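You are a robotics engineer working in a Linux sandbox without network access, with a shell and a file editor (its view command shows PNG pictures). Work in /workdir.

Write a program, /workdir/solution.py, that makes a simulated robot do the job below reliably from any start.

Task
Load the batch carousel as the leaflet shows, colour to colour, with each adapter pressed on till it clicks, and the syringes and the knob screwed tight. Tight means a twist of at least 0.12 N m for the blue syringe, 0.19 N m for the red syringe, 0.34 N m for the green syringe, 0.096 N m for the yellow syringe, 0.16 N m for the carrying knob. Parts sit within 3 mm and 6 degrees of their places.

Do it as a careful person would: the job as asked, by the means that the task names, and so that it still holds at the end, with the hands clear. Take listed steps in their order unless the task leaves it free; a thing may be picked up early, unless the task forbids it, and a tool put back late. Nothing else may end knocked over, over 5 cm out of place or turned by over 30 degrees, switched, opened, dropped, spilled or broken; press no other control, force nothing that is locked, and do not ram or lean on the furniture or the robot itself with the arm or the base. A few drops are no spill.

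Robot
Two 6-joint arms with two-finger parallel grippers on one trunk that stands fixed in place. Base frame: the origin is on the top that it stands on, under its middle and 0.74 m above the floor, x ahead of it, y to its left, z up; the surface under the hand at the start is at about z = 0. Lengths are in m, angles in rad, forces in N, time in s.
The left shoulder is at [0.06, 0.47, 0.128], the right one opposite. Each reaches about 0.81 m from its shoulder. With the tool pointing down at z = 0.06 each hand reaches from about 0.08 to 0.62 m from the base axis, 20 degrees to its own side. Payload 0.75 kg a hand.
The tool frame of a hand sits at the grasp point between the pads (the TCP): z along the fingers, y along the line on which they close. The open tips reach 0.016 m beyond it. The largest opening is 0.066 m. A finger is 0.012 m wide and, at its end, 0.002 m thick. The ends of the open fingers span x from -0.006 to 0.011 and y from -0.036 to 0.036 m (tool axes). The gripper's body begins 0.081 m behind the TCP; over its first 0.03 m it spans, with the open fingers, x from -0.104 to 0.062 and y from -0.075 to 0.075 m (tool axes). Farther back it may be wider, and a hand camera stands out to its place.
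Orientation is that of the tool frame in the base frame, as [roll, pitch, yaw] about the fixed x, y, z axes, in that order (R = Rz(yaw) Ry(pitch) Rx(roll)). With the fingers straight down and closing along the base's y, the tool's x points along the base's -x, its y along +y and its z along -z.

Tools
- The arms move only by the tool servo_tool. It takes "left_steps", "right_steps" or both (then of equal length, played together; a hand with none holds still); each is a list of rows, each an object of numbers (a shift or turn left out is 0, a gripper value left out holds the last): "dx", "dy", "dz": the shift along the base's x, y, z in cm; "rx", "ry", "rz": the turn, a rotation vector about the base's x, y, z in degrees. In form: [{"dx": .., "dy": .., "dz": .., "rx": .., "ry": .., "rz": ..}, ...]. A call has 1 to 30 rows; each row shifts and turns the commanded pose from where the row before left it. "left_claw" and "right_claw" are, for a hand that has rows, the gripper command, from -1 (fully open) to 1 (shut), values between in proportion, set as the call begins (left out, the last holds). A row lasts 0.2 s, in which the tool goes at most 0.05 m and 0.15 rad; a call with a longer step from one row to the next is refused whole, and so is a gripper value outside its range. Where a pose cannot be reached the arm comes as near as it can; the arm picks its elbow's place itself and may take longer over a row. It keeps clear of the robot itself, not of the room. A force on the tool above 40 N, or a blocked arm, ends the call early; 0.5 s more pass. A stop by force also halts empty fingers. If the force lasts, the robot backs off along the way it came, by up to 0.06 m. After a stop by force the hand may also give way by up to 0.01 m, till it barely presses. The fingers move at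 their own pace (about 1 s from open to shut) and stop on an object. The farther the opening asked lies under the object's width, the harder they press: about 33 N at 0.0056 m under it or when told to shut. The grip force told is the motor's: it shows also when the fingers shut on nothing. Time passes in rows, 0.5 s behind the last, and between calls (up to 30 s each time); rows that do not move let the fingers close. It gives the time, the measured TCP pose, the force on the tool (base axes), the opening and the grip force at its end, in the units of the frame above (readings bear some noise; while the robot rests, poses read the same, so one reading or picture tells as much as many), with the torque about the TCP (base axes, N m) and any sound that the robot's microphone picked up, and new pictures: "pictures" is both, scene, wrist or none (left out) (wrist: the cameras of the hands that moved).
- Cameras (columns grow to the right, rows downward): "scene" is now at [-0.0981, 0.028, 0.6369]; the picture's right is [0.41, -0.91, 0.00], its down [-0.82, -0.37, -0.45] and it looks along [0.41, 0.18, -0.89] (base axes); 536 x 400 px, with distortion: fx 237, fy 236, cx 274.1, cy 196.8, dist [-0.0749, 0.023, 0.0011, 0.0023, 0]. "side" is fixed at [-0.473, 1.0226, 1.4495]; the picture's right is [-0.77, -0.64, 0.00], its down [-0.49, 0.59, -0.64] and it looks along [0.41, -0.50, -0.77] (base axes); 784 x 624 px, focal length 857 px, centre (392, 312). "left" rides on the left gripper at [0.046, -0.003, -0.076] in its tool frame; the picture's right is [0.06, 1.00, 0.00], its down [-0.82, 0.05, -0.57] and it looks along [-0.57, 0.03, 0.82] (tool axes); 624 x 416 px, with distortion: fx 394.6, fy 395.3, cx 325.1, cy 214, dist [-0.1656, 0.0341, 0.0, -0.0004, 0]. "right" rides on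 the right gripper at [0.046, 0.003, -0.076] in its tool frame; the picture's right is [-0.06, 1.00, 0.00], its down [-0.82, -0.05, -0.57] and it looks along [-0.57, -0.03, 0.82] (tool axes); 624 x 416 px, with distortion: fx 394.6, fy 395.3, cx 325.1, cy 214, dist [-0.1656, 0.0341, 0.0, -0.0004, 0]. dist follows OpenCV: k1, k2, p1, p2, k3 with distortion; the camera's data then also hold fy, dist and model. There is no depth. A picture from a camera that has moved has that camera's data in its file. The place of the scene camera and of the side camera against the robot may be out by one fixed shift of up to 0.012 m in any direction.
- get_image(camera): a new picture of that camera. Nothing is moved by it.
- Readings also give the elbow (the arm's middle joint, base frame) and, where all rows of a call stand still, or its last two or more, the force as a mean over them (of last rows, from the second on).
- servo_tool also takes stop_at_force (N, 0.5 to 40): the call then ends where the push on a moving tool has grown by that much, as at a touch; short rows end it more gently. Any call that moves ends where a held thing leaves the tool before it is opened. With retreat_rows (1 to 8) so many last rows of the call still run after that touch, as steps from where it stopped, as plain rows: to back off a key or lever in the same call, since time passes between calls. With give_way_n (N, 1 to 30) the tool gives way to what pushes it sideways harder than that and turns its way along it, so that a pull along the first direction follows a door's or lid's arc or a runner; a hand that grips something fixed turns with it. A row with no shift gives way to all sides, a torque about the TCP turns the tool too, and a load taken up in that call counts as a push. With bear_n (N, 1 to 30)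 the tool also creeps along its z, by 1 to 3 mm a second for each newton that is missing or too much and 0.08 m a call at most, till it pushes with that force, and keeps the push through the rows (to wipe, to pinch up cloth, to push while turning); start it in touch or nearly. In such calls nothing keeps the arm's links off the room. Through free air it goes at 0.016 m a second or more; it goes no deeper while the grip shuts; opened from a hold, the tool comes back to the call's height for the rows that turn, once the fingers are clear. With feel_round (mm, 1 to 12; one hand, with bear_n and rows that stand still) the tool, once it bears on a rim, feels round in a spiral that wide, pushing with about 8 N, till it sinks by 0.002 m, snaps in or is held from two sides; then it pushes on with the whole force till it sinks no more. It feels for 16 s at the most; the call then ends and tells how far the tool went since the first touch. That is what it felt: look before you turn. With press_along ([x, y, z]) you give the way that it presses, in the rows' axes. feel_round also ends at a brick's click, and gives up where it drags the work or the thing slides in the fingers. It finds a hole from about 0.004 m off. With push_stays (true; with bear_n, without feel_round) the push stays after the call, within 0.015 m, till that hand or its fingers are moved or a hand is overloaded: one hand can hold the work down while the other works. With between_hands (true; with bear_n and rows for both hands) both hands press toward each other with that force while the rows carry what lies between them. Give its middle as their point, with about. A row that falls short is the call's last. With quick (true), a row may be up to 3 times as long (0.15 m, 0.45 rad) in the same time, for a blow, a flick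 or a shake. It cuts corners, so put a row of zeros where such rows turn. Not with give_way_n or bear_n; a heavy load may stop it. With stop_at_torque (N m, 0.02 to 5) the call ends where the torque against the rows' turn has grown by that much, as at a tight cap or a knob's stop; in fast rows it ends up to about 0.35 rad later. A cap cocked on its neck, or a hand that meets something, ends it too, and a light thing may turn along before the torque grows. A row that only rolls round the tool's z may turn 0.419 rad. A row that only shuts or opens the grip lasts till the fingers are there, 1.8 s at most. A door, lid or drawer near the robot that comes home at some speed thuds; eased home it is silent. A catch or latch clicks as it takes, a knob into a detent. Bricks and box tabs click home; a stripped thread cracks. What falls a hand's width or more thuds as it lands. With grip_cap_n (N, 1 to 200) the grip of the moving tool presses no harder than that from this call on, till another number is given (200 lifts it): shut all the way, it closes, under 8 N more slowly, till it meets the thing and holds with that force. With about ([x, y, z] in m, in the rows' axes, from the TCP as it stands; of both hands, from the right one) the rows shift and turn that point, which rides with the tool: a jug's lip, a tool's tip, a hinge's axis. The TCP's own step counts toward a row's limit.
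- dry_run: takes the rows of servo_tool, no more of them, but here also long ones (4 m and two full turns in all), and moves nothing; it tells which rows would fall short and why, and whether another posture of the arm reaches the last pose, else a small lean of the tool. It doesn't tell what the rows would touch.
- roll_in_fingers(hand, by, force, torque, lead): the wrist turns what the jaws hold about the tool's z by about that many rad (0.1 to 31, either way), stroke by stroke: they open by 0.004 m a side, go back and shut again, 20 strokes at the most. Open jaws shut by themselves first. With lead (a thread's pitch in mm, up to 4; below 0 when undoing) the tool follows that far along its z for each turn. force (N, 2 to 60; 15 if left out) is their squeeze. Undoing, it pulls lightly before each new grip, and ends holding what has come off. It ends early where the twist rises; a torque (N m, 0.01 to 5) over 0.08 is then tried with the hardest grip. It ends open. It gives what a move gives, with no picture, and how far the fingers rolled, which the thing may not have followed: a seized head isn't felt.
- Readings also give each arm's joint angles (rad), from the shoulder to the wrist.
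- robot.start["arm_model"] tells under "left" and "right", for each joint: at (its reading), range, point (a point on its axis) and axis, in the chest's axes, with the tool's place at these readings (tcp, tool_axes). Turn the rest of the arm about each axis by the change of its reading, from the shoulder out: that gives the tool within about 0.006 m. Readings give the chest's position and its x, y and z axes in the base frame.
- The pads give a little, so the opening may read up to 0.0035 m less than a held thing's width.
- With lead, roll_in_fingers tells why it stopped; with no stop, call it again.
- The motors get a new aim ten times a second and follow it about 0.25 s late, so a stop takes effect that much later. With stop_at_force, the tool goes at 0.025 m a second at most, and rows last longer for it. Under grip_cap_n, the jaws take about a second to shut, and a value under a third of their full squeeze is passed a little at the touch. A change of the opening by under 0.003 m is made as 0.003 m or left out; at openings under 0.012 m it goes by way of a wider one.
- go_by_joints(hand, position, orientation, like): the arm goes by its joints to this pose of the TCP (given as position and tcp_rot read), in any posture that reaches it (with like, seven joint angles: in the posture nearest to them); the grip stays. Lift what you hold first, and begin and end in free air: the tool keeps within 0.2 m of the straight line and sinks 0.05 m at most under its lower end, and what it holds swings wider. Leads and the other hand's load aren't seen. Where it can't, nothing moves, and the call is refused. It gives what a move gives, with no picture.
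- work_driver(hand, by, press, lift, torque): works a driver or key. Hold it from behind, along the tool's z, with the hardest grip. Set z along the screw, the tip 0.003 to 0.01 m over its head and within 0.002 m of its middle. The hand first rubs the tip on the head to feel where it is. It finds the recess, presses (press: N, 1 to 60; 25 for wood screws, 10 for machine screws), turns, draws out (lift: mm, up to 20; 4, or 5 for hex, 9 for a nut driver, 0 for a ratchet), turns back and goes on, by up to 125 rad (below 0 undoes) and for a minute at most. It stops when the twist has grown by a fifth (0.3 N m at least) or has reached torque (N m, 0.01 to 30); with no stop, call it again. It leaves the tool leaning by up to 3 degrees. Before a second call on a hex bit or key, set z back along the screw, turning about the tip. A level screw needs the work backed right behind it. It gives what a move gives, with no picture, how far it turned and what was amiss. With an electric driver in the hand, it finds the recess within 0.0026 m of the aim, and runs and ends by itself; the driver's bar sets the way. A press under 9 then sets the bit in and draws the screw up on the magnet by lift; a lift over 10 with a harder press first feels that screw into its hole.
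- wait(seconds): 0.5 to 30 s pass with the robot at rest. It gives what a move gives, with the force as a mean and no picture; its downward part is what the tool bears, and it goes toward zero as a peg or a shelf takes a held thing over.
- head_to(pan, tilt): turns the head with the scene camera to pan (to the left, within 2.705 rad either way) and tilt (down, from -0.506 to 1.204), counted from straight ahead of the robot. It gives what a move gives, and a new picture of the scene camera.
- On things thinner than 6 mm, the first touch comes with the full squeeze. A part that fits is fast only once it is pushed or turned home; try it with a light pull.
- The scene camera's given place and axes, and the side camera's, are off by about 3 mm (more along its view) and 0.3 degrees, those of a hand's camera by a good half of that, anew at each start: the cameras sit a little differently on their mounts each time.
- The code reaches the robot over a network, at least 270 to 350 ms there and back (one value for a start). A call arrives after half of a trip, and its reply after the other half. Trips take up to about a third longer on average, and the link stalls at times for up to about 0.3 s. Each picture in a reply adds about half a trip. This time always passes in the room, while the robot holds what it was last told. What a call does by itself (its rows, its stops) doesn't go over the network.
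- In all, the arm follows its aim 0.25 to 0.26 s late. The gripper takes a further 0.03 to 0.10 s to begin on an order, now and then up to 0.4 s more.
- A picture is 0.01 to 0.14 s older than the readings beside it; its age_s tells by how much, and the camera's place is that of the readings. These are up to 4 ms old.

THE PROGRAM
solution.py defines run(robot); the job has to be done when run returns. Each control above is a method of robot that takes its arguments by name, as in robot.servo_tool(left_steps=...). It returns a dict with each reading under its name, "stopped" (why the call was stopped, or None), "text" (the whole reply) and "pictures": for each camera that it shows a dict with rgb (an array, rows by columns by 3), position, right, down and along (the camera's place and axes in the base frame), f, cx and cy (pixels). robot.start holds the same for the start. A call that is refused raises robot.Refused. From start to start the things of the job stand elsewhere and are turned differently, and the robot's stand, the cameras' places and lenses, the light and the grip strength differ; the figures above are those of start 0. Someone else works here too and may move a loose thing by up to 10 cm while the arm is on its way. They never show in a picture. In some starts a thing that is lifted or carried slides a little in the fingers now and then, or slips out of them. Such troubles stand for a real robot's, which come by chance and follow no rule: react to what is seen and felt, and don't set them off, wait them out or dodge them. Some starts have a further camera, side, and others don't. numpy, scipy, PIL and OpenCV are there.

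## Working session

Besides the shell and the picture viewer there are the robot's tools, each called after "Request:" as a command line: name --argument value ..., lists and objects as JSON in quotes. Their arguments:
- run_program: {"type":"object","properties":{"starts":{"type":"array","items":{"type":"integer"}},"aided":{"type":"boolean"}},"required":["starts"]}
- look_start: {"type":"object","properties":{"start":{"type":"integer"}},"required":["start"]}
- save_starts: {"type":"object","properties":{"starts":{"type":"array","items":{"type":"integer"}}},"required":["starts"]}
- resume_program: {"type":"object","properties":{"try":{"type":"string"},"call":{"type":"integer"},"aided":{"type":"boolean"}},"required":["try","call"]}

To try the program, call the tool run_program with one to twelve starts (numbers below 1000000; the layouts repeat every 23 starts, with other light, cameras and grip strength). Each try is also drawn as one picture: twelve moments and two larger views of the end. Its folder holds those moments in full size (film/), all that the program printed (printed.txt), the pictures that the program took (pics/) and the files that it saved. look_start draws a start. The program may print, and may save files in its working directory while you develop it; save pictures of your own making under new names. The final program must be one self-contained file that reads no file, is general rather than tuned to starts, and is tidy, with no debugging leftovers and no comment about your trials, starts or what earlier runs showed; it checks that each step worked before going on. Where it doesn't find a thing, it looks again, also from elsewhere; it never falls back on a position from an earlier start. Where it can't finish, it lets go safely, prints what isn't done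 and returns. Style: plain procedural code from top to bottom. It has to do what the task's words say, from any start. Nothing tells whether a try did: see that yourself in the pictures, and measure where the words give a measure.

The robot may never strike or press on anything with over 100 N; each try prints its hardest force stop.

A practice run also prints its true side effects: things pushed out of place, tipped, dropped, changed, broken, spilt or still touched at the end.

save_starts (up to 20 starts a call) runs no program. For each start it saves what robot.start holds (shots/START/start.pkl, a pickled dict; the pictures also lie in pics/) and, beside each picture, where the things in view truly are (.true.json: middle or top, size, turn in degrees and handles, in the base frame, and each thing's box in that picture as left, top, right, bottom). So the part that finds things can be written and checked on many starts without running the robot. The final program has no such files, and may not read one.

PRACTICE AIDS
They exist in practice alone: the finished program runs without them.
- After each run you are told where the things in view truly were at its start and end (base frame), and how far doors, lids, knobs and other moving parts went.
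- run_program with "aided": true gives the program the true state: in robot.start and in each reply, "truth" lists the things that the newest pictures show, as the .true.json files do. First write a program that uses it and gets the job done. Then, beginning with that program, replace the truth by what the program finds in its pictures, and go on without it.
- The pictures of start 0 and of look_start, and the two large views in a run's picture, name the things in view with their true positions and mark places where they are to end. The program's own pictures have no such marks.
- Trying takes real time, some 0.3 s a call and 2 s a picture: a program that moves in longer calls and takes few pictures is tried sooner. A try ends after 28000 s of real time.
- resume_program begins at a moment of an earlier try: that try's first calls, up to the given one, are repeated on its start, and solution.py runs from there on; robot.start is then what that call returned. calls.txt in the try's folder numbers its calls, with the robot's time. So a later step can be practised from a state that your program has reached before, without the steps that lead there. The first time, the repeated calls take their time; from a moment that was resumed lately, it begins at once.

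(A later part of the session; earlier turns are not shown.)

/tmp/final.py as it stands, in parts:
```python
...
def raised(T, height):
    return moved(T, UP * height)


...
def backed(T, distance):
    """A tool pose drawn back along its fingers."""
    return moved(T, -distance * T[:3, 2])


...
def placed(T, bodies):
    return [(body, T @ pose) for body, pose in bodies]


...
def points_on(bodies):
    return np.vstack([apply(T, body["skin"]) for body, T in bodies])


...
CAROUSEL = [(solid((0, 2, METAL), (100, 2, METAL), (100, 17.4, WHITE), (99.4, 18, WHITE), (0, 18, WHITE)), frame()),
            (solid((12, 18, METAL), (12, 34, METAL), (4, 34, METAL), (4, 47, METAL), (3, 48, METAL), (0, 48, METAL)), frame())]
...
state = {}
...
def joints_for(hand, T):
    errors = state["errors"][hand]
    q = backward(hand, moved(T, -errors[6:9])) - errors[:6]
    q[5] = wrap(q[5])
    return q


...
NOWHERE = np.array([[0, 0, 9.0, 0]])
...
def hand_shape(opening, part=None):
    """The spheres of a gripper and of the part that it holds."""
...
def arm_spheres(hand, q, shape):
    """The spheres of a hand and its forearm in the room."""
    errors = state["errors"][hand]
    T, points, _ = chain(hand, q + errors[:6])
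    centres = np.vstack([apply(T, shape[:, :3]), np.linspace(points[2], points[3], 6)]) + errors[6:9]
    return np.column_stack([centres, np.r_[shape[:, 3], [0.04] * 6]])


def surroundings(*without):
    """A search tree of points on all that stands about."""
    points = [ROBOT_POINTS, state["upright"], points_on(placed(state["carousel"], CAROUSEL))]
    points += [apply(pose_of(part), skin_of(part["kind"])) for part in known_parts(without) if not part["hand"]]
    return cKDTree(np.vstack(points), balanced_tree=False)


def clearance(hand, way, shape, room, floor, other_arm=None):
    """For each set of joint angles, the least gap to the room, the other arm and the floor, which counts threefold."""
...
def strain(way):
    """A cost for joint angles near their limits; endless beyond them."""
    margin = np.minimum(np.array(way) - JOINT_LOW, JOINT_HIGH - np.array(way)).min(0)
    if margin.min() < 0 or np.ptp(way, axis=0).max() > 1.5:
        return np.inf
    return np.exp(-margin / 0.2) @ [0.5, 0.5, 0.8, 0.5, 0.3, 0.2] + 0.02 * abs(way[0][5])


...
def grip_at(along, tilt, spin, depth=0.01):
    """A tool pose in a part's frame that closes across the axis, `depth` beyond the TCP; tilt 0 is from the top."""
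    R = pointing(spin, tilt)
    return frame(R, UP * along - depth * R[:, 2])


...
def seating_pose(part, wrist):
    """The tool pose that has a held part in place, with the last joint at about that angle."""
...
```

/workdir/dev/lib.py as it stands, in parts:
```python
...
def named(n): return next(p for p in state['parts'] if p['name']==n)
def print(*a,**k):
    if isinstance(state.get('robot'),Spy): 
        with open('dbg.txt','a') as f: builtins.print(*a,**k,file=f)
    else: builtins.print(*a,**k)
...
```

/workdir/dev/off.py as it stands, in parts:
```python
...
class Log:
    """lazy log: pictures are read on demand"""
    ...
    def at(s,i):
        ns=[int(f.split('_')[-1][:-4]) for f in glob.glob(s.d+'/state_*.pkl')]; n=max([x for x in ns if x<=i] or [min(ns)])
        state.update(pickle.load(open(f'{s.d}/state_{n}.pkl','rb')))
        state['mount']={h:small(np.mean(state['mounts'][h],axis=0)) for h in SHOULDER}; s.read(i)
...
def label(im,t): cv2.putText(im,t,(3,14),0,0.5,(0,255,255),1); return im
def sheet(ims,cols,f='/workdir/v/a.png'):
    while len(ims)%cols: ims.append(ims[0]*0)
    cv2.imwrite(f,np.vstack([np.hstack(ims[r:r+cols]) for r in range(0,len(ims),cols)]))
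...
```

Request:
run_program --starts '[105,113,92,93,95,97,99,100,104,106,108,111]'

```text
start 105: the program ran to its end; ended at 2235 s after 954 calls; force stops 0; side effects: none; picture: runs/038_start105/film.png
truly, at the start (base frame, m): batch carousel middle [0.33, 0.213, 0.024], turned -87.0 degrees; blue vial cup middle [0.482, 0.341, 0.012], turned -156.0 degrees; blue vial middle [0.578, 0.462, 0.029], turned 29.0 degrees; red vial cup middle [0.188, 0.37, 0.012], turned 128.0 degrees; red vial middle [0.402, 0.414, 0.029], turned 151.0 degrees; green vial cup middle [0.289, 0.392, 0.012], turned 63.0 degrees; green vial middle [0.468, 0.448, 0.029], turned -32.0 degrees; yellow vial cup middle [0.306, 0.468, 0.012], turned -84.0 degrees; yellow vial middle [0.117, 0.225, 0.029], turned 151.0 degrees; blue vial adapter middle [0.237, -0.007, 0.015], turned -52.0 degrees; blue syringe middle [0.136, 0.076, 0.009], turned -84.0 degrees; red vial adapter middle [0.57, -0.138, 0.015], turned -94.0 degrees; red syringe middle [0.482, 0.179, 0.009], turned 139.0 degrees; green vial adapter middle [0.14, -0.071, 0.015], turned 17.0 degrees; green syringe middle [0.362, -0.119, 0.009], turned 144.0 degrees; yellow vial adapter middle [0.387, 0.009, 0.015], turned -51.0 degrees
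truly, at the end (base frame, m): batch carousel middle [0.329, 0.214, 0.024], turned -88.0 degrees; blue vial cup middle [0.281, 0.258, 0.03], turned 172.0 degrees; blue vial middle [0.282, 0.258, 0.052], turned -72.0 degrees; red vial cup middle [0.375, 0.262, 0.03], turned 50.0 degrees; red vial middle [0.375, 0.262, 0.052], turned 139.0 degrees; green vial cup middle [0.379, 0.169, 0.03], turned 170.0 degrees; green vial middle [0.378, 0.168, 0.052], turned 27.0 degrees; yellow vial cup middle [0.285, 0.165, 0.03], turned -47.0 degrees; yellow vial middle [0.286, 0.165, 0.052], turned 169.0 degrees; blue vial adapter middle [0.282, 0.258, 0.085], turned 176.0 degrees; blue syringe middle [0.282, 0.258, 0.142], turned -41.0 degrees; red vial adapter middle [0.375, 0.262, 0.085], turned -33.0 degrees; red syringe middle [0.375, 0.262, 0.142], turned -124.0 degrees; green vial adapter middle [0.378, 0.168, 0.085], turned 151.0 degrees; green syringe middle [0.377, 0.169, 0.142], turned 97.0 degrees; yellow vial adapter middle [0.286, 0.165, 0.085], turned -36.0 degrees
left over [] cpu 188 MB 180 troubles []

start 113: the program ran to its end; ended at 2288 s after 1016 calls; force stops 0; side effects: none; picture: runs/038_start113/film.png
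truly, at the start (base frame, m): batch carousel middle [0.241, 0.192, 0.024], turned -86.0 degrees; blue vial cup middle [0.374, 0.484, 0.012], turned 110.0 degrees; blue vial middle [0.305, 0.424, 0.029], turned 107.0 degrees; red vial cup middle [0.431, 0.237, 0.012], turned 0.0 degrees; red vial middle [0.575, 0.463, 0.029], turned 96.0 degrees; green vial cup middle [0.231, 0.359, 0.012], turned -83.0 degrees; green vial middle [0.437, 0.449, 0.029], turned 119.0 degrees; yellow vial cup middle [0.213, 0.447, 0.012], turned -152.0 degrees; yellow vial middle [0.435, 0.338, 0.029], turned -69.0 degrees; blue vial adapter middle [0.27, -0.016, 0.015], turned -169.0 degrees; blue syringe middle [0.276, -0.122, 0.009], turned -52.0 degrees; red vial adapter middle [0.338, 0.007, 0.015], turned -38.0 degrees; red syringe middle [0.499, -0.114, 0.013], turned -94.0 degrees; green vial adapter middle [0.276, 0.04, 0.015], turned 126.0 degrees; green syringe middle [0.099, 0.035, 0.009], turned -176.0 degrees; yellow vial adapter middle [0.439, 0.119, 0.015], turned -142.0 degrees
truly, at the end (base frame, m): batch carousel middle [0.24, 0.192, 0.024], turned -88.0 degrees; blue vial cup middle [0.191, 0.236, 0.03], turned 84.0 degrees; blue vial middle [0.191, 0.235, 0.052], turned -93.0 degrees; red vial cup middle [0.285, 0.24, 0.03], turned -97.0 degrees; red vial middle [0.286, 0.24, 0.052], turned 66.0 degrees; green vial cup middle [0.288, 0.147, 0.03], turned 122.0 degrees; green vial middle [0.288, 0.147, 0.052], turned -24.0 degrees; yellow vial cup middle [0.196, 0.143, 0.03], turned -114.0 degrees; yellow vial middle [0.196, 0.143, 0.052], turned -38.0 degrees; blue vial adapter middle [0.191, 0.235, 0.085], turned 46.0 degrees; blue syringe middle [0.19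, 0.236, 0.142], turned 131.0 degrees; red vial adapter middle [0.285, 0.24, 0.085], turned 4.0 degrees; red syringe middle [0.285, 0.241, 0.142], turned 54.0 degrees; green vial adapter middle [0.288, 0.147, 0.085], turned 43.0 degrees; green syringe middle [0.288, 0.147, 0.142], turned 169.0 degrees; yellow vial adapter middle [0.196, 0.143, 0.085], turned -114.0 degrees
left over [] cpu 187 MB 197 troubles ['914 the blue syringe has slid in the fingers']

start 92: the program ran to its end; ended at 2496 s after 1123 calls; force stops 0; side effects: none; picture: runs/038_start92/film.png
truly, at the start (base frame, m): batch carousel middle [0.281, 0.2, 0.024], turned -86.0 degrees; blue vial cup middle [0.13, 0.257, 0.012], turned 11.0 degrees; blue vial middle [0.273, 0.368, 0.029], turned 28.0 degrees; red vial cup middle [0.29, 0.434, 0.012], turned 121.0 degrees; red vial middle [0.117, 0.338, 0.029], turned 58.0 degrees; green vial cup middle [0.365, 0.427, 0.012], turned -92.0 degrees; green vial middle [0.429, 0.188, 0.029], turned -177.0 degrees; yellow vial cup middle [0.201, 0.383, 0.012], turned 151.0 degrees; yellow vial middle [0.428, 0.457, 0.029], turned 85.0 degrees; blue vial adapter middle [0.361, 0.017, 0.015], turned 75.0 degrees; blue syringe middle [0.121, 0.017, 0.009], turned 30.0 degrees; red vial adapter middle [0.443, 0.135, 0.015], turned 169.0 degrees; red syringe middle [0.256, -0.144, 0.009], turned 76.0 degrees; green vial adapter middle [0.284, 0.026, 0.015], turned -8.0 degrees; green syringe middle [0.216, 0.005, 0.009], turned -6.0 degrees; yellow vial adapter middle [0.103, 0.181, 0.015], turned 83.0 degrees
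truly, at the end (base frame, m): batch carousel middle [0.281, 0.2, 0.024], turned -86.0 degrees; blue vial cup middle [0.231, 0.243, 0.03], turned 33.0 degrees; blue vial middle [0.232, 0.243, 0.052], turned -174.0 degrees; red vial cup middle [0.324, 0.249, 0.03], turned -44.0 degrees; red vial middle [0.324, 0.249, 0.052], turned 141.0 degrees; green vial cup middle [0.33, 0.157, 0.03], turned 64.0 degrees; green vial middle [0.33, 0.156, 0.052], turned 95.0 degrees; yellow vial cup middle [0.237, 0.15, 0.03], turned -147.0 degrees; yellow vial middle [0.238, 0.15, 0.052], turned 66.0 degrees; blue vial adapter middle [0.231, 0.243, 0.085], turned -82.0 degrees; blue syringe middle [0.231, 0.243, 0.142], turned 129.0 degrees; red vial adapter middle [0.324, 0.249, 0.085], turned -120.0 degrees; red syringe middle [0.323, 0.25, 0.142], turned 61.0 degrees; green vial adapter middle [0.33, 0.156, 0.085], turned -87.0 degrees; green syringe middle [0.329, 0.157, 0.142], turned 176.0 degrees; yellow vial adapter middle [0.238, 0.15, 0.085], turned 128.0 degrees
left over [] cpu 191 MB 182 troubles []

start 93: the program ran to its end; ended at 2193 s after 940 calls; force stops 0; side effects: none; picture: runs/038_start93/film.png
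truly, at the start (base frame, m): batch carousel middle [0.326, 0.23, 0.024], turned -92.0 degrees; blue vial cup middle [0.379, 0.42, 0.012], turned -120.0 degrees; blue vial middle [0.487, 0.518, 0.029], turned -133.0 degrees; red vial cup middle [0.351, 0.503, 0.012], turned -33.0 degrees; red vial middle [0.491, 0.417, 0.029], turned 173.0 degrees; green vial cup middle [0.235, 0.518, 0.012], turned -13.0 degrees; green vial middle [0.478, 0.315, 0.029], turned -23.0 degrees; yellow vial cup middle [0.268, 0.405, 0.012], turned 152.0 degrees; yellow vial middle [0.138, 0.281, 0.029], turned 42.0 degrees; blue vial adapter middle [0.221, 0.072, 0.015], turned -53.0 degrees; blue syringe middle [0.353, 0.027, 0.009], turned 60.0 degrees; red vial adapter middle [0.253, 0.02, 0.015], turned -3.0 degrees; red syringe middle [0.375, 0.08, 0.009], turned 87.0 degrees; green vial adapter middle [0.158, 0.151, 0.015], turned 143.0 degrees; green syringe middle [0.448, -0.006, 0.017], turned 176.0 degrees; yellow vial adapter middle [0.122, 0.0, 0.015], turned 148.0 degrees
truly, at the end (base frame, m): batch carousel middle [0.326, 0.231, 0.024], turned -92.0 degrees; blue vial cup middle [0.28, 0.28, 0.03], turned -151.0 degrees; blue vial middle [0.28, 0.279, 0.052], turned 83.0 degrees; red vial cup middle [0.374, 0.276, 0.03], turned 175.0 degrees; red vial middle [0.374, 0.275, 0.052], turned 125.0 degrees; green vial cup middle [0.371, 0.184, 0.03], turned 48.0 degrees; green vial middle [0.371, 0.183, 0.052], turned 34.0 degrees; yellow vial cup middle [0.277, 0.186, 0.03], turned -147.0 degrees; yellow vial middle [0.278, 0.186, 0.052], turned 48.0 degrees; blue vial adapter middle [0.28, 0.279, 0.085], turned 164.0 degrees; blue syringe middle [0.28, 0.279,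 0.142], turned -39.0 degrees; red vial adapter middle [0.374, 0.275, 0.085], turned 47.0 degrees; red syringe middle [0.373, 0.276, 0.142], turned -122.0 degrees; green vial adapter middle [0.371, 0.183, 0.085], turned -88.0 degrees; green syringe middle [0.37, 0.184, 0.142], turned -84.0 degrees; yellow vial adapter middle [0.278, 0.186, 0.085], turned 169.0 degrees
left over [] cpu 195 MB 194 troubles []

start 95: the program ran to its end; ended at 3402 s after 1666 calls; force stops 0; side effects: tc syringe red is still touched; picture: runs/038_start95/film.png
truly, at the start (base frame, m): batch carousel middle [0.386, 0.284, 0.024], turned 172.0 degrees; blue vial cup middle [0.393, 0.543, 0.012], turned 26.0 degrees; blue vial middle [0.199, 0.425, 0.029], turned 95.0 degrees; red vial cup middle [0.216, 0.255, 0.012], turned 173.0 degrees; red vial middle [0.13, 0.287, 0.029], turned 147.0 degrees; green vial cup middle [0.588, 0.53, 0.012], turned -178.0 degrees; green vial middle [0.352, 0.47, 0.029], turned -65.0 degrees; yellow vial cup middle [0.25, 0.494, 0.012], turned -121.0 degrees; yellow vial middle [0.475, 0.466, 0.029], turned -61.0 degrees; blue vial adapter middle [0.315, 0.092, 0.015], turned 18.0 degrees; blue syringe middle [0.394, -0.06, 0.009], turned 41.0 degrees; red vial adapter middle [0.371, -0.117, 0.015], turned -95.0 degrees; red syringe middle [0.335, -0.031, 0.009], turned -177.0 degrees; green vial adapter middle [0.263, 0.041, 0.015], turned -158.0 degrees; green syringe middle [0.234, -0.073, 0.009], turned 44.0 degrees; yellow vial adapter middle [0.082, 0.069, 0.015], turned 138.0 degrees
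truly, at the end (base frame, m): batch carousel middle [0.386, 0.284, 0.024], turned 172.0 degrees; blue vial cup middle [0.439, 0.324, 0.03], turned 68.0 degrees; blue vial middle [0.258, 0.114, 0.029], turned 6.0 degrees; red vial cup middle [0.427, 0.231, 0.03], turned 172.0 degrees; red vial middle [0.426, 0.231, 0.051], turned 28.0 degrees; green vial cup middle [0.334, 0.243, 0.03], turned -5.0 degrees; green vial middle [0.334, 0.243, 0.052], turned -58.0 degrees; yellow vial cup middle [0.347, 0.336, 0.03], turned 153.0 degrees; yellow vial middle [0.347, 0.335, 0.052], turned -120.0 degrees; blue vial adapter middle [0.315, 0.092, 0.015], turned 18.0 degrees; blue syringe middle [0.394, -0.06, 0.009], turned 41.0 degrees; red vial adapter middle [0.426, 0.231, 0.085], turned 177.0 degrees; red syringe middle [0.426, 0.232, 0.143], turned 162.0 degrees; green vial adapter middle [0.334, 0.243, 0.085], turned -91.0 degrees; green syringe middle [0.234, -0.073, 0.009], turned 44.0 degrees; yellow vial adapter middle [0.347, 0.335, 0.085], turned -176.0 degrees
ad[-1], path[-1] + lead[-1], path[-1]])
    ~~~~^^^^^^^^^^^^^^^^^^^^^^^^^^^^^^^^^^^^^^^^^^^^^^^^^^^^^^^^^^^^^^^^^^^^^^^^^^^^^^^^
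  File "solution.py", line 561, in play
    reply = ask("servo_tool", **{hand + "_steps": batch}, pictures="none", **options)
  File "solution.py", line 2123, in ask
    if state['reading'].get('time',0)>state.get('longest',3400): raise KeyError('too long')
                                                                 ^^^^^^^^^^^^^^^^^^^^^^^^^^
KeyError: 'too long'

left over ['blue vial', 'blue adapter', 'yellow syringe', 'green syringe', 'red syringe', 'blue syringe'] cpu 220 MB 182 troubles ['115 the knob has slid in the fingers', '309 the blue cup did not go home', '337 no clear way for the left arm', '524 the blue vial could not be gripped as needed', '691 the blue vial could not be gripped as needed', '810 the blue vial could not be gripped as needed', '928 the blue vial could not be gripped as needed', '1047 the blue vial could not be gripped as needed', '1165 the blue vial could not be gripped as needed', '1285 the blue vial could not be gripped as needed', '1404 the blue vial could not be gripped as needed', '1522 the blue vial could not be gripped as needed']

start 97: the program ran to its end; ended at 2520 s after 1113 calls; force stops 0; side effects: none; picture: runs/038_start97/film.png
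truly, at the start (base frame, m): batch carousel middle [0.34, 0.19, 0.024], turned -90.0 degrees; blue vial cup middle [0.145, 0.209, 0.012], turned -176.0 degrees; blue vial middle [0.504, 0.335, 0.029], turned -79.0 degrees; red vial cup middle [0.346, 0.335, 0.012], turned 13.0 degrees; red vial middle [0.482, 0.17, 0.029], turned 180.0 degrees; green vial cup middle [0.422, 0.482, 0.012], turned -172.0 degrees; green vial middle [0.43, 0.352, 0.029], turned 33.0 degrees; yellow vial cup middle [0.303, 0.447, 0.012], turned 95.0 degrees; yellow vial middle [0.265, 0.375, 0.029], turned -48.0 degrees; blue vial adapter middle [0.543, -0.058, 0.015], turned -56.0 degrees; blue syringe middle [0.543, -0.207, 0.009], turned -52.0 degrees; red vial adapter middle [0.135, 0.053, 0.015], turned -177.0 degrees; red syringe middle [0.337, -0.081, 0.009], turned -87.0 degrees; green vial adapter middle [0.292, -0.023, 0.015], turned -100.0 degrees; green syringe middle [0.257, 0.052, 0.009], turned -81.0 degrees; yellow vial adapter middle [0.408, -0.079, 0.015], turned 50.0 degrees
truly, at the end (base frame, m): batch carousel middle [0.339, 0.19, 0.024], turned -91.0 degrees; blue vial cup middle [0.293, 0.237, 0.03], turned -132.0 degrees; blue vial middle [0.294, 0.237, 0.052], turned 114.0 degrees; red vial cup middle [0.387, 0.235, 0.03], turned -125.0 degrees; red vial middle [0.387, 0.234, 0.052], turned -156.0 degrees; green vial cup middle [0.385, 0.141, 0.03], turned 21.0 degrees; green vial middle [0.385, 0.141, 0.052], turned 117.0 degrees; yellow vial cup middle [0.292, 0.143, 0.03], turned 144.0 degrees; yellow vial middle [0.292, 0.143, 0.052], turned -47.0 degrees; blue vial adapter middle [0.294, 0.237, 0.085], turned -99.0 degrees; blue syringe middle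 [0.293, 0.237, 0.142], turned 138.0 degrees; red vial adapter middle [0.387, 0.234, 0.085], turned -50.0 degrees; red syringe middle [0.386, 0.235, 0.142], turned 57.0 degrees; green vial adapter middle [0.385, 0.141, 0.085], turned 15.0 degrees; green syringe middle [0.384, 0.142, 0.142], turned 96.0 degrees; yellow vial adapter middle [0.292, 0.143, 0.085], turned 72.0 degrees
left over [] cpu 156 MB 184 troubles ['484 the red adapter has moved', "777 the red syringe's thread did not catch"]

start 99: the program ran to its end; ended at 2356 s after 1031 calls; force stops 0; side effects: none; picture: runs/038_start99/film.png
truly, at the start (base frame, m): batch carousel middle [0.308, 0.211, 0.024], turned -100.0 degrees; blue vial cup middle [0.485, 0.334, 0.012], turned 53.0 degrees; blue vial middle [0.423, 0.421, 0.029], turned 99.0 degrees; red vial cup middle [0.284, 0.543, 0.012], turned 110.0 degrees; red vial middle [0.464, 0.249, 0.029], turned -149.0 degrees; green vial cup middle [0.205, 0.519, 0.012], turned 120.0 degrees; green vial middle [0.483, 0.476, 0.029], turned 15.0 degrees; yellow vial cup middle [0.377, 0.495, 0.012], turned 108.0 degrees; yellow vial middle [0.222, 0.384, 0.029], turned -111.0 degrees; blue vial adapter middle [0.193, -0.081, 0.015], turned -51.0 degrees; blue syringe middle [0.456, -0.001, 0.057], turned -94.0 degrees; red vial adapter middle [0.497, -0.093, 0.015], turned -99.0 degrees; red syringe middle [0.476, 0.164, 0.009], turned -88.0 degrees; green vial adapter middle [0.566, -0.03, 0.015], turned 27.0 degrees; green syringe middle [0.415, 0.047, 0.013], turned 90.0 degrees; yellow vial adapter middle [0.411, 0.363, 0.015], turned -2.0 degrees
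truly, at the end (base frame, m): batch carousel middle [0.308, 0.212, 0.024], turned -100.0 degrees; blue vial cup middle [0.27, 0.266, 0.03], turned 8.0 degrees; blue vial middle [0.27, 0.265, 0.052], turned -111.0 degrees; red vial cup middle [0.362, 0.251, 0.03], turned -24.0 degrees; red vial middle [0.363, 0.251, 0.052], turned -156.0 degrees; green vial cup middle [0.347, 0.158, 0.03], turned -170.0 degrees; green vial middle [0.346, 0.158, 0.052], turned 66.0 degrees; yellow vial cup middle [0.254, 0.174, 0.03], turned 139.0 degrees; yellow vial middle [0.254, 0.174, 0.052], turned -129.0 degrees; blue vial adapter middle [0.27, 0.265, 0.085], turned 174.0 degrees; blue syringe middle [0.269, 0.266, 0.142], turned 137.0 degrees; red vial adapter middle [0.362, 0.251, 0.085], turned -30.0 degrees; red syringe middle [0.361, 0.251, 0.142], turned 41.0 degrees; green vial adapter middle [0.346, 0.158, 0.085], turned -162.0 degrees; green syringe middle [0.346, 0.159, 0.142], turned 92.0 degrees; yellow vial adapter middle [0.254, 0.174, 0.085], turned -47.0 degrees
left over [] cpu 202 MB 181 troubles []

start 100: the program ran to its end; ended at 2255 s after 952 calls; force stops 0; side effects: none; picture: runs/038_start100/film.png
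truly, at the start (base frame, m): batch carousel middle [0.329, 0.228, 0.024], turned -87.0 degrees; blue vial cup middle [0.187, 0.38, 0.012], turned -72.0 degrees; blue vial middle [0.456, 0.465, 0.029], turned 57.0 degrees; red vial cup middle [0.438, 0.391, 0.012], turned -62.0 degrees; red vial middle [0.393, 0.512, 0.029], turned 173.0 degrees; green vial cup middle [0.141, 0.201, 0.012], turned -113.0 degrees; green vial middle [0.498, 0.358, 0.029], turned -96.0 degrees; yellow vial cup middle [0.244, 0.553, 0.012], turned -173.0 degrees; yellow vial middle [0.367, 0.438, 0.029], turned -67.0 degrees; blue vial adapter middle [0.303, 0.038, 0.015], turned -19.0 degrees; blue syringe middle [0.473, 0.299, 0.009], turned -13.0 degrees; red vial adapter middle [0.252, 0.085, 0.015], turned 166.0 degrees; red syringe middle [0.158, 0.097, 0.009], turned -44.0 degrees; green vial adapter middle [0.251, 0.39, 0.015], turned 22.0 degrees; green syringe middle [0.446, -0.093, 0.009], turned 60.0 degrees; yellow vial adapter middle [0.374, 0.055, 0.015], turned -145.0 degrees
truly, at the end (base frame, m): batch carousel middle [0.304, 0.272, 0.024], turned -89.0 degrees; blue vial cup middle [0.257, 0.319, 0.03], turned -84.0 degrees; blue vial middle [0.257, 0.318, 0.052], turned -146.0 degrees; red vial cup middle [0.35, 0.319, 0.03], turned 172.0 degrees; red vial middle [0.351, 0.32, 0.052], turned -156.0 degrees; green vial cup middle [0.352, 0.226, 0.03], turned 52.0 degrees; green vial middle [0.352, 0.226, 0.052], turned 75.0 degrees; yellow vial cup middle [0.258, 0.224, 0.03], turned -153.0 degrees; yellow vial middle [0.259, 0.224, 0.052], turned -98.0 degrees; blue vial adapter middle [0.257, 0.318, 0.085], turned -163.0 degrees; blue syringe middle [0.256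, 0.319, 0.142], turned 140.0 degrees; red vial adapter middle [0.351, 0.32, 0.085], turned -160.0 degrees; red syringe middle [0.35, 0.32, 0.142], turned 57.0 degrees; green vial adapter middle [0.352, 0.226, 0.085], turned 123.0 degrees; green syringe middle [0.351, 0.226, 0.142], turned 96.0 degrees; yellow vial adapter middle [0.259, 0.224, 0.085], turned -120.0 degrees
left over [] cpu 189 MB 194 troubles ['114 the carousel is not where it stood']

start 104: the program ran to its end; ended at 2496 s after 1095 calls; force stops 0; side effects: none; picture: runs/038_start104/film.png
truly, at the start (base frame, m): batch carousel middle [0.274, 0.194, 0.024], turned 86.0 degrees; blue vial cup middle [0.434, 0.247, 0.012], turned -87.0 degrees; blue vial middle [0.419, 0.44, 0.029], turned -79.0 degrees; red vial cup middle [0.32, 0.348, 0.012], turned 36.0 degrees; red vial middle [0.492, 0.463, 0.029], turned 150.0 degrees; green vial cup middle [0.291, 0.438, 0.012], turned 57.0 degrees; green vial middle [0.225, 0.371, 0.029], turned 46.0 degrees; yellow vial cup middle [0.098, 0.329, 0.012], turned 172.0 degrees; yellow vial middle [0.414, 0.351, 0.029], turned -174.0 degrees; blue vial adapter middle [0.187, -0.111, 0.015], turned 46.0 degrees; blue syringe middle [0.389, -0.159, 0.009], turned 54.0 degrees; red vial adapter middle [0.309, -0.027, 0.015], turned 179.0 degrees; red syringe middle [0.319, -0.152, 0.012], turned 26.0 degrees; green vial adapter middle [0.481, -0.146, 0.015], turned 23.0 degrees; green syringe middle [0.429, 0.148, 0.009], turned 71.0 degrees; yellow vial adapter middle [0.082, 0.159, 0.015], turned -96.0 degrees
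truly, at the end (base frame, m): batch carousel middle [0.274, 0.195, 0.024], turned 85.0 degrees; blue vial cup middle [0.316, 0.143, 0.03], turned 108.0 degrees; blue vial middle [0.315, 0.143, 0.052], turned -21.0 degrees; red vial cup middle [0.223, 0.151, 0.03], turned 58.0 degrees; red vial middle [0.223, 0.151, 0.052], turned 171.0 degrees; green vial cup middle [0.231, 0.245, 0.03], turned -2.0 degrees; green vial middle [0.232, 0.244, 0.052], turned -151.0 degrees; yellow vial cup middle [0.324, 0.236, 0.03], turned 116.0 degrees; yellow vial middle [0.324, 0.236, 0.052], turned -158.0 degrees; blue vial adapter middle [0.315, 0.143, 0.085], turned -77.0 degrees; blue syringe middle [0.314, 0.144, 0.142], turned 86.0 degrees; red vial adapter middle [0.223, 0.151, 0.085], turned -166.0 degrees; red syringe middle [0.223, 0.152, 0.142], turned -150.0 degrees; green vial adapter middle [0.231, 0.244, 0.085], turned -160.0 degrees; green syringe middle [0.231, 0.244, 0.142], turned 131.0 degrees; yellow vial adapter middle [0.324, 0.236, 0.085], turned -47.0 degrees
left over [] cpu 184 MB 201 troubles ["691 the red syringe's thread did not catch"]

start 106: the program ran to its end; ended at 2518 s after 1063 calls; force stops 0; side effects: none; picture: runs/038_start106/film.png
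truly, at the start (base frame, m): batch carousel middle [0.29, 0.19, 0.024], turned -90.0 degrees; blue vial cup middle [0.236, 0.372, 0.012], turned -4.0 degrees; blue vial middle [0.371, 0.478, 0.029], turned -131.0 degrees; red vial cup middle [0.151, 0.309, 0.012], turned -94.0 degrees; red vial middle [0.44, 0.395, 0.029], turned -117.0 degrees; green vial cup middle [0.338, 0.392, 0.012], turned -98.0 degrees; green vial middle [0.002, 0.321, 0.029], turned 17.0 degrees; yellow vial cup middle [0.227, 0.488, 0.012], turned -116.0 degrees; yellow vial middle [0.472, 0.466, 0.029], turned 80.0 degrees; blue vial adapter middle [0.429, 0.284, 0.015], turned 125.0 degrees; blue syringe middle [0.372, -0.115, 0.016], turned -102.0 degrees; red vial adapter middle [0.538, -0.171, 0.015], turned 70.0 degrees; red syringe middle [0.124, -0.151, 0.009], turned 171.0 degrees; green vial adapter middle [0.094, 0.167, 0.015], turned 84.0 degrees; green syringe middle [0.118, 0.062, 0.009], turned -116.0 degrees; yellow vial adapter middle [0.284, -0.005, 0.015], turned 50.0 degrees
truly, at the end (base frame, m): batch carousel middle [0.289, 0.193, 0.024], turned -89.0 degrees; blue vial cup middle [0.241, 0.239, 0.03], turned -32.0 degrees; blue vial middle [0.241, 0.239, 0.052], turned 132.0 degrees; red vial cup middle [0.335, 0.24, 0.03], turned -154.0 degrees; red vial middle [0.335, 0.24, 0.052], turned -106.0 degrees; green vial cup middle [0.336, 0.148, 0.03], turned 91.0 degrees; green vial middle [0.336, 0.148, 0.052], turned -2.0 degrees; yellow vial cup middle [0.243, 0.146, 0.03], turned -109.0 degrees; yellow vial middle [0.242, 0.145, 0.052], turned 168.0 degrees; blue vial adapter middle [0.241, 0.239, 0.085], turned -95.0 degrees; blue syringe middle [0.24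, 0.239, 0.142], turned 126.0 degrees; red vial adapter middle [0.335, 0.24, 0.086], turned 158.0 degrees; red syringe middle [0.334, 0.24, 0.142], turned -122.0 degrees; green vial adapter middle [0.336, 0.148, 0.085], turned 34.0 degrees; green syringe middle [0.335, 0.149, 0.142], turned 173.0 degrees; yellow vial adapter middle [0.242, 0.145, 0.085], turned 61.0 degrees
left over [] cpu 220 MB 180 troubles ['77 the right arm was stopped: stopped in row 7 (right hand): the held ']

start 108: the program ran to its end; ended at 2395 s after 1020 calls; force stops 0; side effects: none; picture: runs/038_start108/film.png
truly, at the start (base frame, m): batch carousel middle [0.29, 0.19, 0.024], turned -90.0 degrees; blue vial cup middle [0.439, 0.202, 0.012], turned -92.0 degrees; blue vial middle [0.093, 0.233, 0.029], turned -170.0 degrees; red vial cup middle [0.127, 0.137, 0.012], turned -51.0 degrees; red vial middle [0.467, 0.463, 0.029], turned 17.0 degrees; green vial cup middle [0.143, 0.36, 0.012], turned 33.0 degrees; green vial middle [0.366, 0.398, 0.029], turned 130.0 degrees; yellow vial cup middle [0.433, 0.273, 0.012], turned -108.0 degrees; yellow vial middle [0.309, 0.356, 0.029], turned 28.0 degrees; blue vial adapter middle [0.243, -0.134, 0.015], turned -161.0 degrees; blue syringe middle [0.423, 0.143, 0.009], turned -162.0 degrees; red vial adapter middle [0.357, -0.08, 0.015], turned -38.0 degrees; red syringe middle [0.498, -0.136, 0.009], turned 162.0 degrees; green vial adapter middle [0.181, -0.075, 0.015], turned -160.0 degrees; green syringe middle [0.39, 0.053, 0.015], turned -17.0 degrees; yellow vial adapter middle [0.326, 0.017, 0.015], turned 108.0 degrees
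truly, at the end (base frame, m): batch carousel middle [0.291, 0.19, 0.024], turned -91.0 degrees; blue vial cup middle [0.245, 0.237, 0.03], turned 32.0 degrees; blue vial middle [0.245, 0.237, 0.052], turned 69.0 degrees; red vial cup middle [0.338, 0.237, 0.03], turned -126.0 degrees; red vial middle [0.338, 0.236, 0.052], turned 65.0 degrees; green vial cup middle [0.337, 0.143, 0.03], turned -120.0 degrees; green vial middle [0.337, 0.142, 0.052], turned 2.0 degrees; yellow vial cup middle [0.244, 0.144, 0.03], turned -3.0 degrees; yellow vial middle [0.245, 0.145, 0.052], turned 15.0 degrees; blue vial adapter middle [0.245, 0.237, 0.085], turned 76.0 degrees; blue syringe middle [0.244, 0.237, 0.142], turned 128.0 degrees; red vial adapter middle [0.338, 0.237, 0.085], turned 2.0 degrees; red syringe middle [0.337, 0.237, 0.142], turned 59.0 degrees; green vial adapter middle [0.337, 0.142, 0.085], turned 132.0 degrees; green syringe middle [0.337, 0.143, 0.142], turned 173.0 degrees; yellow vial adapter middle [0.245, 0.145, 0.085], turned 124.0 degrees
left over [] cpu 223 MB 184 troubles []

start 111: the program ran to its end; ended at 2321 s after 1038 calls; force stops 0; side effects: none; picture: runs/038_start111/film.png
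truly, at the start (base frame, m): batch carousel middle [0.327, 0.212, 0.024], turned 84.0 degrees; blue vial cup middle [0.479, 0.304, 0.012], turned -103.0 degrees; blue vial middle [0.485, 0.156, 0.029], turned 116.0 degrees; red vial cup middle [0.519, 0.484, 0.012], turned 155.0 degrees; red vial middle [0.428, 0.44, 0.029], turned -164.0 degrees; green vial cup middle [0.338, 0.483, 0.012], turned 95.0 degrees; green vial middle [0.158, 0.359, 0.029], turned -41.0 degrees; yellow vial cup middle [0.222, 0.402, 0.012], turned -164.0 degrees; yellow vial middle [0.31, 0.378, 0.029], turned 140.0 degrees; blue vial adapter middle [0.582, -0.103, 0.015], turned -89.0 degrees; blue syringe middle [0.337, -0.027, 0.009], turned 124.0 degrees; red vial adapter middle [0.409, -0.149, 0.015], turned 122.0 degrees; red syringe middle [0.442, 0.021, 0.011], turned 166.0 degrees; green vial adapter middle [0.251, -0.014, 0.015], turned -118.0 degrees; green syringe middle [0.152, -0.044, 0.009], turned -2.0 degrees; yellow vial adapter middle [0.127, 0.274, 0.015], turned -15.0 degrees
truly, at the end (base frame, m): batch carousel middle [0.322, 0.213, 0.024], turned 81.0 degrees; blue vial cup middle [0.361, 0.16, 0.03], turned -2.0 degrees; blue vial middle [0.36, 0.16, 0.052], turned -148.0 degrees; red vial cup middle [0.268, 0.173, 0.03], turned -71.0 degrees; red vial middle [0.269, 0.173, 0.052], turned 120.0 degrees; green vial cup middle [0.283, 0.266, 0.03], turned 125.0 degrees; green vial middle [0.283, 0.265, 0.052], turned 148.0 degrees; yellow vial cup middle [0.375, 0.252, 0.03], turned 95.0 degrees; yellow vial middle [0.375, 0.252, 0.052], turned 135.0 degrees; blue vial adapter middle [0.36, 0.16, 0.085], turned 98.0 degrees; blue syringe middle [0.36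, 0.16, 0.142], turned 96.0 degrees; red vial adapter middle [0.269, 0.173, 0.085], turned 104.0 degrees; red syringe middle [0.268, 0.174, 0.142], turned 29.0 degrees; green vial adapter middle [0.282, 0.265, 0.085], turned 84.0 degrees; green syringe middle [0.282, 0.266, 0.142], turned 142.0 degrees; yellow vial adapter middle [0.375, 0.252, 0.085], turned 16.0 degrees
left over [] cpu 170 MB 182 troubles []
```

```bash
cd /workdir; sed -n '1,150p' runs/038_start95/dbg.txt | cut -c1-140 | grep -n "" | sed -n '8,150p' | grep -v -E "see |host|carousel \["
```

```text
8:   held [-1.3  0.2  0.7 -0.  -1.1  1.1] 0.62 0.76 226 width 0.0166 78 224 226
9:   set down [130.  20.   9.] 84.0 0.25
11:   pick right cost 0.44 slant 6.0 open 35 89
13:   held [-0.2  1.  -1.1 -0.   0.4  0.5] 0.76 0.88 207 width 0.0176 98 206 207
14:   meet [276.   4. 220.] [84. 52.] 0.25 98
15:   held [-1.  -0.3  0.1 -0.   0.1 -0. ] 0.78 0.79 193 width 0.0176 102 193 194
16:   air [-1.3  2.2  3.5  0.1 -0.7 -0. ] 0.76 114
17:   air [-0.3  0.1 -0.8  2.4  1.9 -0. ] 0.72 170
18:   held [ 0.   0.6 -1.  -1.4 -2.3 -0. ] 0.59 0.81 130 width 0.0285 113 135 130
19:   held [-0.1 -0.5  0.3 -0.5 -1.6 -0. ] 0.73 0.89 90 width 0.0285 115 94 90
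21:the knob has slid in the fingers
22:knob 117 285
23:   held [-0.1 -0.2  0.1 -0.2  0.2 -0. ] 0.86 0.78 111 width 0.0284 118 111 104
24:   meet [224.  19. 141.] [50. 65.] 0.26 118
25:   detour left 3 0.1 [  5. 228.]
26:   held [-0.9 -0.4  1.  -0.1  1.7 -0. ] 0.66 0.81 128 width 0.0284 123 125 128
27:   air [-4.  -2.7 -0.2  0.   0.7 -0.5] 0.74 230
28:   air [-0.2  0.1 -1.  -0.  -0.2 -0.3] 0.73 287
29:   detour left 3 0.1 [ 47. 101.]
30:   held [-0.1  0.  -1.5  0.   0.5  0.3] 0.84 0.84 218 width 0.018 137 218 213
31:   meet [216. -75. 193.] [64. 60.] 0.27 137
32:   held [-0.  -0.3  0.2  0.  -0.   0. ] 0.75 0.72 197 width 0.018 141 197 196
33:   air [-0.5  2.7  3.9 -0.5 -1.1  0. ] 0.8 110
34:   air [ 0.5  0.2 -0.9 -0.1 -0.3 -0. ] 0.73 154
35:   held [-0.4 -0.9 -0.1  0.   0.   0. ] 0.85 0.85 131 width 0.0283 153 131 131
36:   detour left 3 0.23 [226.   8.]
37:   held [-0.4 -0.1  0.3  0.  -0.3  0. ] 0.77 0.83 117 width 0.0283 156 117 117
39:   entered [-0.3 -0.5  7.8] [-5.5, 3.9, -0.6] (0, 0)
40:   lowered [ 0.1 -0.3  6.1] 0.1 [-4.5, 3.6, 0.2]  160
42:   stroke [-1.6, -0.6, 2.8] 0.0282
44:   stroke [-4.3, 2.8, 4.0] 0.0282
46:   stroke [-3.4, 0.9, 5.1] 0.0279
48:   stroke [-4.5, 3.7, 3.1] 0.0279
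50:   stroke [-0.9, 0.4, 3.6] 0.028
52:   errs [1.8 1.  0.9 0.9 0.3]
53:   stroke [-1.2, 0.1, 4.5] 0.0281
55:   stroke [1.4, -1.2, 5.3] 0.0281
56:   bottomed 6 7.0 239
57:   twists [0.0, 0.12, 0.27, 0.27, 0.28, 0.27, 0.3, 0.3, 0.35] 0.028 0.032  263
59:   seated knob [ 0.1  0.2 -2.4 -0.1  0.  -0. ] 1.0 1.0 51 0.0
60:red cup 268 718
62:   pick left cost 0.06 slant 0.0 open 56 270
64:   held [-0.2 -0.  -0.1 -0.2  0.1 -0. ] 1.0 1.0 146 width 0.0402 278 146 146
65:   detour left 3 0.22 [62. 26.]
66:   held [ 0.3  0.   0.2 -0.  -0.   0. ] 1.0 1.0 109 width 0.0402 281 109 108
68:   entered [ 0.4 -0.   1.8] [-7.0, 4.9, -2.1] (0, 0)
69:   lowered [-0.5  0.8 -0.1] 0.3 [-4.9, 3.6, -1.0]  284
70:   held [ 0.2 -0.   0.3 -0.1 -0.1  0. ] 0.96 0.96 103 width 0.0402 285 103 103
72:   seated red cup [-0.9  1.1 -1.1  0.7  1.7  0. ] 0.9 1.0 48 1.0
73:blue cup 289 757
74:   detour left 4 1.96 [21. 31.]
76:   pick left cost 0.46 slant 15.0 open 56 293
78:   held [-0.3  0.3  0.2 -0.  -0.7 -0. ] 1.0 1.0 122 width 0.0407 301 122 120
79:   held [-0.3 -0.1 -0.1  0.   0.1  0. ] 1.0 1.0 102 width 0.0407 303 102 102
81:   entered [-0.1  0.6  2.8] [1.3, 0.7, 0.7] (0, 0)
82:   lowered [-0.6  0.2  0.2] 0.4 [-7.8, 1.2, 0.7]  308
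83:   held [ 6.8 -0.4 -7.9 -0.   1.4 -0. ] 0.81 0.98 56 width 0.0407 309 42 56
84:the blue cup did not go home
85:blue cup 311 808
86:   held [-7.1 -0.1  7.7  0.  -1.6 -0. ] 0.39 0.99 68 width 0.0407 312 116 68
87:   detour left 3 0.26 [15.  9.]
88:   held [-0.2  0.3  0.3 -0.  -0.  -0. ] 0.97 0.97 70 width 0.0407 315 70 72
90:   entered [0.2 0.6 1.6] [-7.2, 3.9, -1.9] (0, 0)
91:   lowered [-0.2 -0.3  0.5] 0.0 [-10.0, 4.4, -0.7]  321
92:   held [ 0.1  0.4 -0.1 -0.  -0.  -0. ] 0.99 0.99 74 width 0.0407 322 74 75
94:   seated blue cup [ 0.  0.  0.  0. -0.  0.] 0.0 0.0 0 1.0
95:green cup 326 839
96:   detour left 3 0.13 [9. 5.]
98:   pick left cost 0.3 slant 0.0 open 56 329
100:   held [ 0.3  1.1 -0.5 -0.   0.   0. ] 0.42 0.46 128 width 0.0408 337 128 123
101:no clear way for the left arm
102:green cup 339 879
103:   held [ 0.4  1.3 -0.3 -0.   0.  -0. ] 0.47 0.5 140 width 0.0408 340 140 141
104:   detour left 5 2.2 [ 6. 14.]
105:   held [-0.2  0.1  0.3 -0.   0.1  0. ] 0.9 0.88 115 width 0.0408 345 115 117
107:   entered [ 0.4 -1.   1.6] [0.5, 1.0, -1.7] (0, 0)
108:   lowered [-0.5  0.6 -0.6] 0.1 [-2.2, 1.5, 0.3]  348
109:   held [-0.4  0.3  0.3  0.  -0.1 -0. ] 0.98 0.98 86 width 0.0408 349 86 86
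111:   seated green cup [ 0.1  1.1 -0.   0.  -0.  -0. ] 0.0 0.0 0 1.0
112:yellow cup 353 918
113:   detour left 3 0.13 [ 6. 53.]
115:   pick left cost 0.18 slant 0.0 open 56 358
117:   held [-0.6 -0.1 -0.1 -0.1 -0.1  0. ] 0.94 0.96 177 width 0.0396 366 177 176
118:   detour left 3 0.12 [57. 29.]
119:   held [ 0.5  0.3 -0.5  0.2 -0.2  0. ] 0.94 0.97 159 width 0.0396 369 159 157
121:   entered [ 0.2 -0.2  2. ] [4.6, -1.7, -1.3] (0, 0)
122:   lowered [-0.3 -0.  -0.3] 0.3 [-0.2, -0.4, 4.0]  373
123:   held [ 0.4  0.2 -0.4  0.  -0.1  0. ] 1.0 0.99 90 width 0.0396 374 90 90
125:   seated yellow cup [-0.7  0.1 -0.9  0.1  0.3 -0. ] 1.0 1.0 32 1.0
126:red vial 378 961
128:   pick left cost 0.14 slant 0.0 open 44 382
130:   held [ 0.   0.5  0.6 -0.2  0.1  0. ] 0.99 0.99 144 width 0.0285 390 144 144
131:   detour left 3 0.13 [64. 10.]
132:   held [ 0.2  0.2 -0.1  0.  -0.1 -0. ] 0.9 0.91 147 width 0.0285 393 147 148
135:   entered [ 0.5 -0.  12.8] [-6.3, 4.6, -2.6] (0, 0)
136:   lowered [-0.8  0.5  0.7] 0.2 [1.0, -0.8, 2.5]  397
137:   held [-0.   0.6 -0.   0.1 -0.2 -0. ] 0.97 0.97 79 width 0.0285 398 79 79
139:   seated red vial [-1.4  0.8  0.1  0.2  0.5  0. ] 0.94 0.94 85 0.0
140:blue vial 402 1003
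141:   detour left 3 0.23 [11. 37.]
143:   pick left cost 0.28 slant 0.0 open 44 407
145:   held [-0.   0.4 -0.4 -0.1 -0.2  0. ] 0.96 0.95 148 width 0.0285 415 148 149
146:   set down [250. 350.   0.] 0.0 0.24
148:   pick left cost 0.09 slant 0.0 open 44 425
150:   held [-0.   0.2 -0.8 -0.2 -0.2  0. ] 0.98 0.98 175 width 0.0284 434 175 175
```

View /workdir/runs/038_start95/film.png

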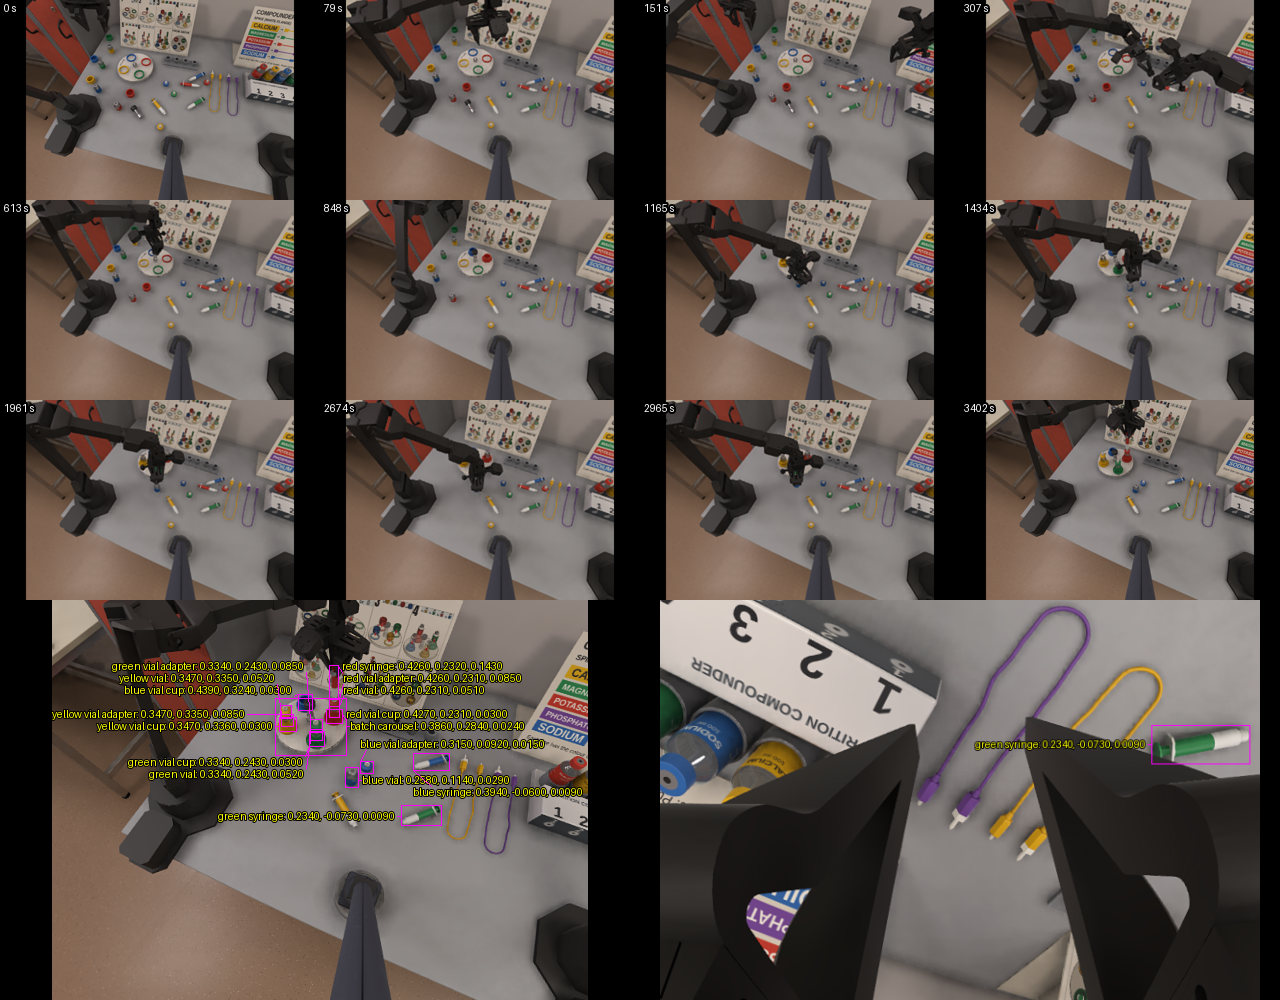

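```bash
cd /workdir/dev; cat > v18.py <<'E'
from off import *
np.set_printoptions(suppress=True,linewidth=200)
ims=[]
for d,n in (('038_start95',402),('036_start49',70)):
    L=Log(d); L.at(n); up=state['upright']; p=named('blue vial')
    for q in state['parts']:
        if q['kind'] in ('knob','cup'): q['seated']=True
    p.update(hand='left',grip=grip_at(0.03,0,0)); shape=hand_shape(0.0425)
    rows=[]
    for w in np.arange(-2.6,2.7,0.4):
        T=seating_pose(p,w); way=[joints_for('left',X) for X in (T,raised(T,.049),backed(T,.065))]
        S=np.vstack([arm_spheres('left',q,shape) for q in way]); dd,ii=cKDTree(up).query(S[:,:3]); g=dd-S[:,3]; k=g.argmin()
        rows.append((w,strain(way),clearance('left',way,shape,surroundings(),0,NOWHERE).min()*1000,g[k]*1000,*up[ii[k]]*1000))
    print(d,len(up)); print(np.array(rows).round(1))
    for ax in ((0,1),(0,2)):
        im=np.zeros((600,500,3),np.uint8)
        for P,c in ((up,(255,255,255)),(points_on(placed(state['carousel'],CAROUSEL)),(0,255,0))):
            if ax[1]==2: P=P[(P[:,1]>0.1)&(P[:,1]<0.45)]
            for x in P: cv2.circle(im,(int((x[0]-.25)*1000),int(590-x[ax[1]]*1000)),1,c,-1)
        ims.append(label(im,d))
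sheet(ims,4)
E
python3 v18.py
```

```text
038_start95 6507
[[ -2.6   0.1 -15.9 -15.9 420.1 292.6 217. ]
 [ -2.2   0.1 -16.8 -16.8 415.9 296.  213.5]
 [ -1.8   0.  -14.5 -14.5 416.1 299.  220.6]
 [ -1.4   0.  -14.5 -14.5 416.1 299.  220.6]
 [ -1.    0.  -14.5 -14.5 416.1 299.  220.6]
 [ -0.6   0.  -14.5 -14.5 416.1 299.  220.6]
 [ -0.2   0.  -17.7 -17.7 415.9 296.  213.5]
 [  0.2   0.  -14.5 -14.5 416.1 299.  220.6]
 [  0.6   0.  -16.3 -16.3 420.1 292.6 217. ]
 [  1.    0.  -15.7 -15.7 415.9 296.  213.5]
 [  1.4   0.  -14.5 -14.5 416.1 299.  220.6]
 [  1.8   0.  -14.5 -14.5 416.1 299.  220.6]
 [  2.2   0.1 -14.5 -14.5 416.1 299.  220.6]
 [  2.6   0.1 -14.5 -14.5 416.1 299.  220.6]]
036_start49 3821
[[ -2.6   0.1   0.5  30.6 528.7 349.6 131.9]
 [ -2.2   0.1   0.9  32.5 528.7 349.6 131.9]
 [ -1.8   0.    5.4  32.2 528.7 349.6 131.9]
 [ -1.4   0.    5.4  40.1 523.6 356.6 124.7]
 [ -1.    0.    5.5  18.4 530.9 349.7 134.3]
 [ -0.6   0.    5.5  10.3 530.9 349.7 134.3]
 [ -0.2   0.    5.5  27.  530.9 349.7 134.3]
 [  0.2   0.    0.8  38.7 523.6 356.6 124.7]
 [  0.6   0.    0.6  30.3 528.7 349.6 131.9]
 [  1.    0.    1.4  31.4 528.7 349.6 131.9]
 [  1.4   0.    5.5  33.6 528.7 349.6 131.9]
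 [  1.8   0.    5.5  49.3 528.7 349.6 131.9]
 [  2.2   0.1   5.4  39.3 523.6 356.6 124.7]
 [  2.6   0.1   5.4  37.9 528.7 349.6 131.9]]
```

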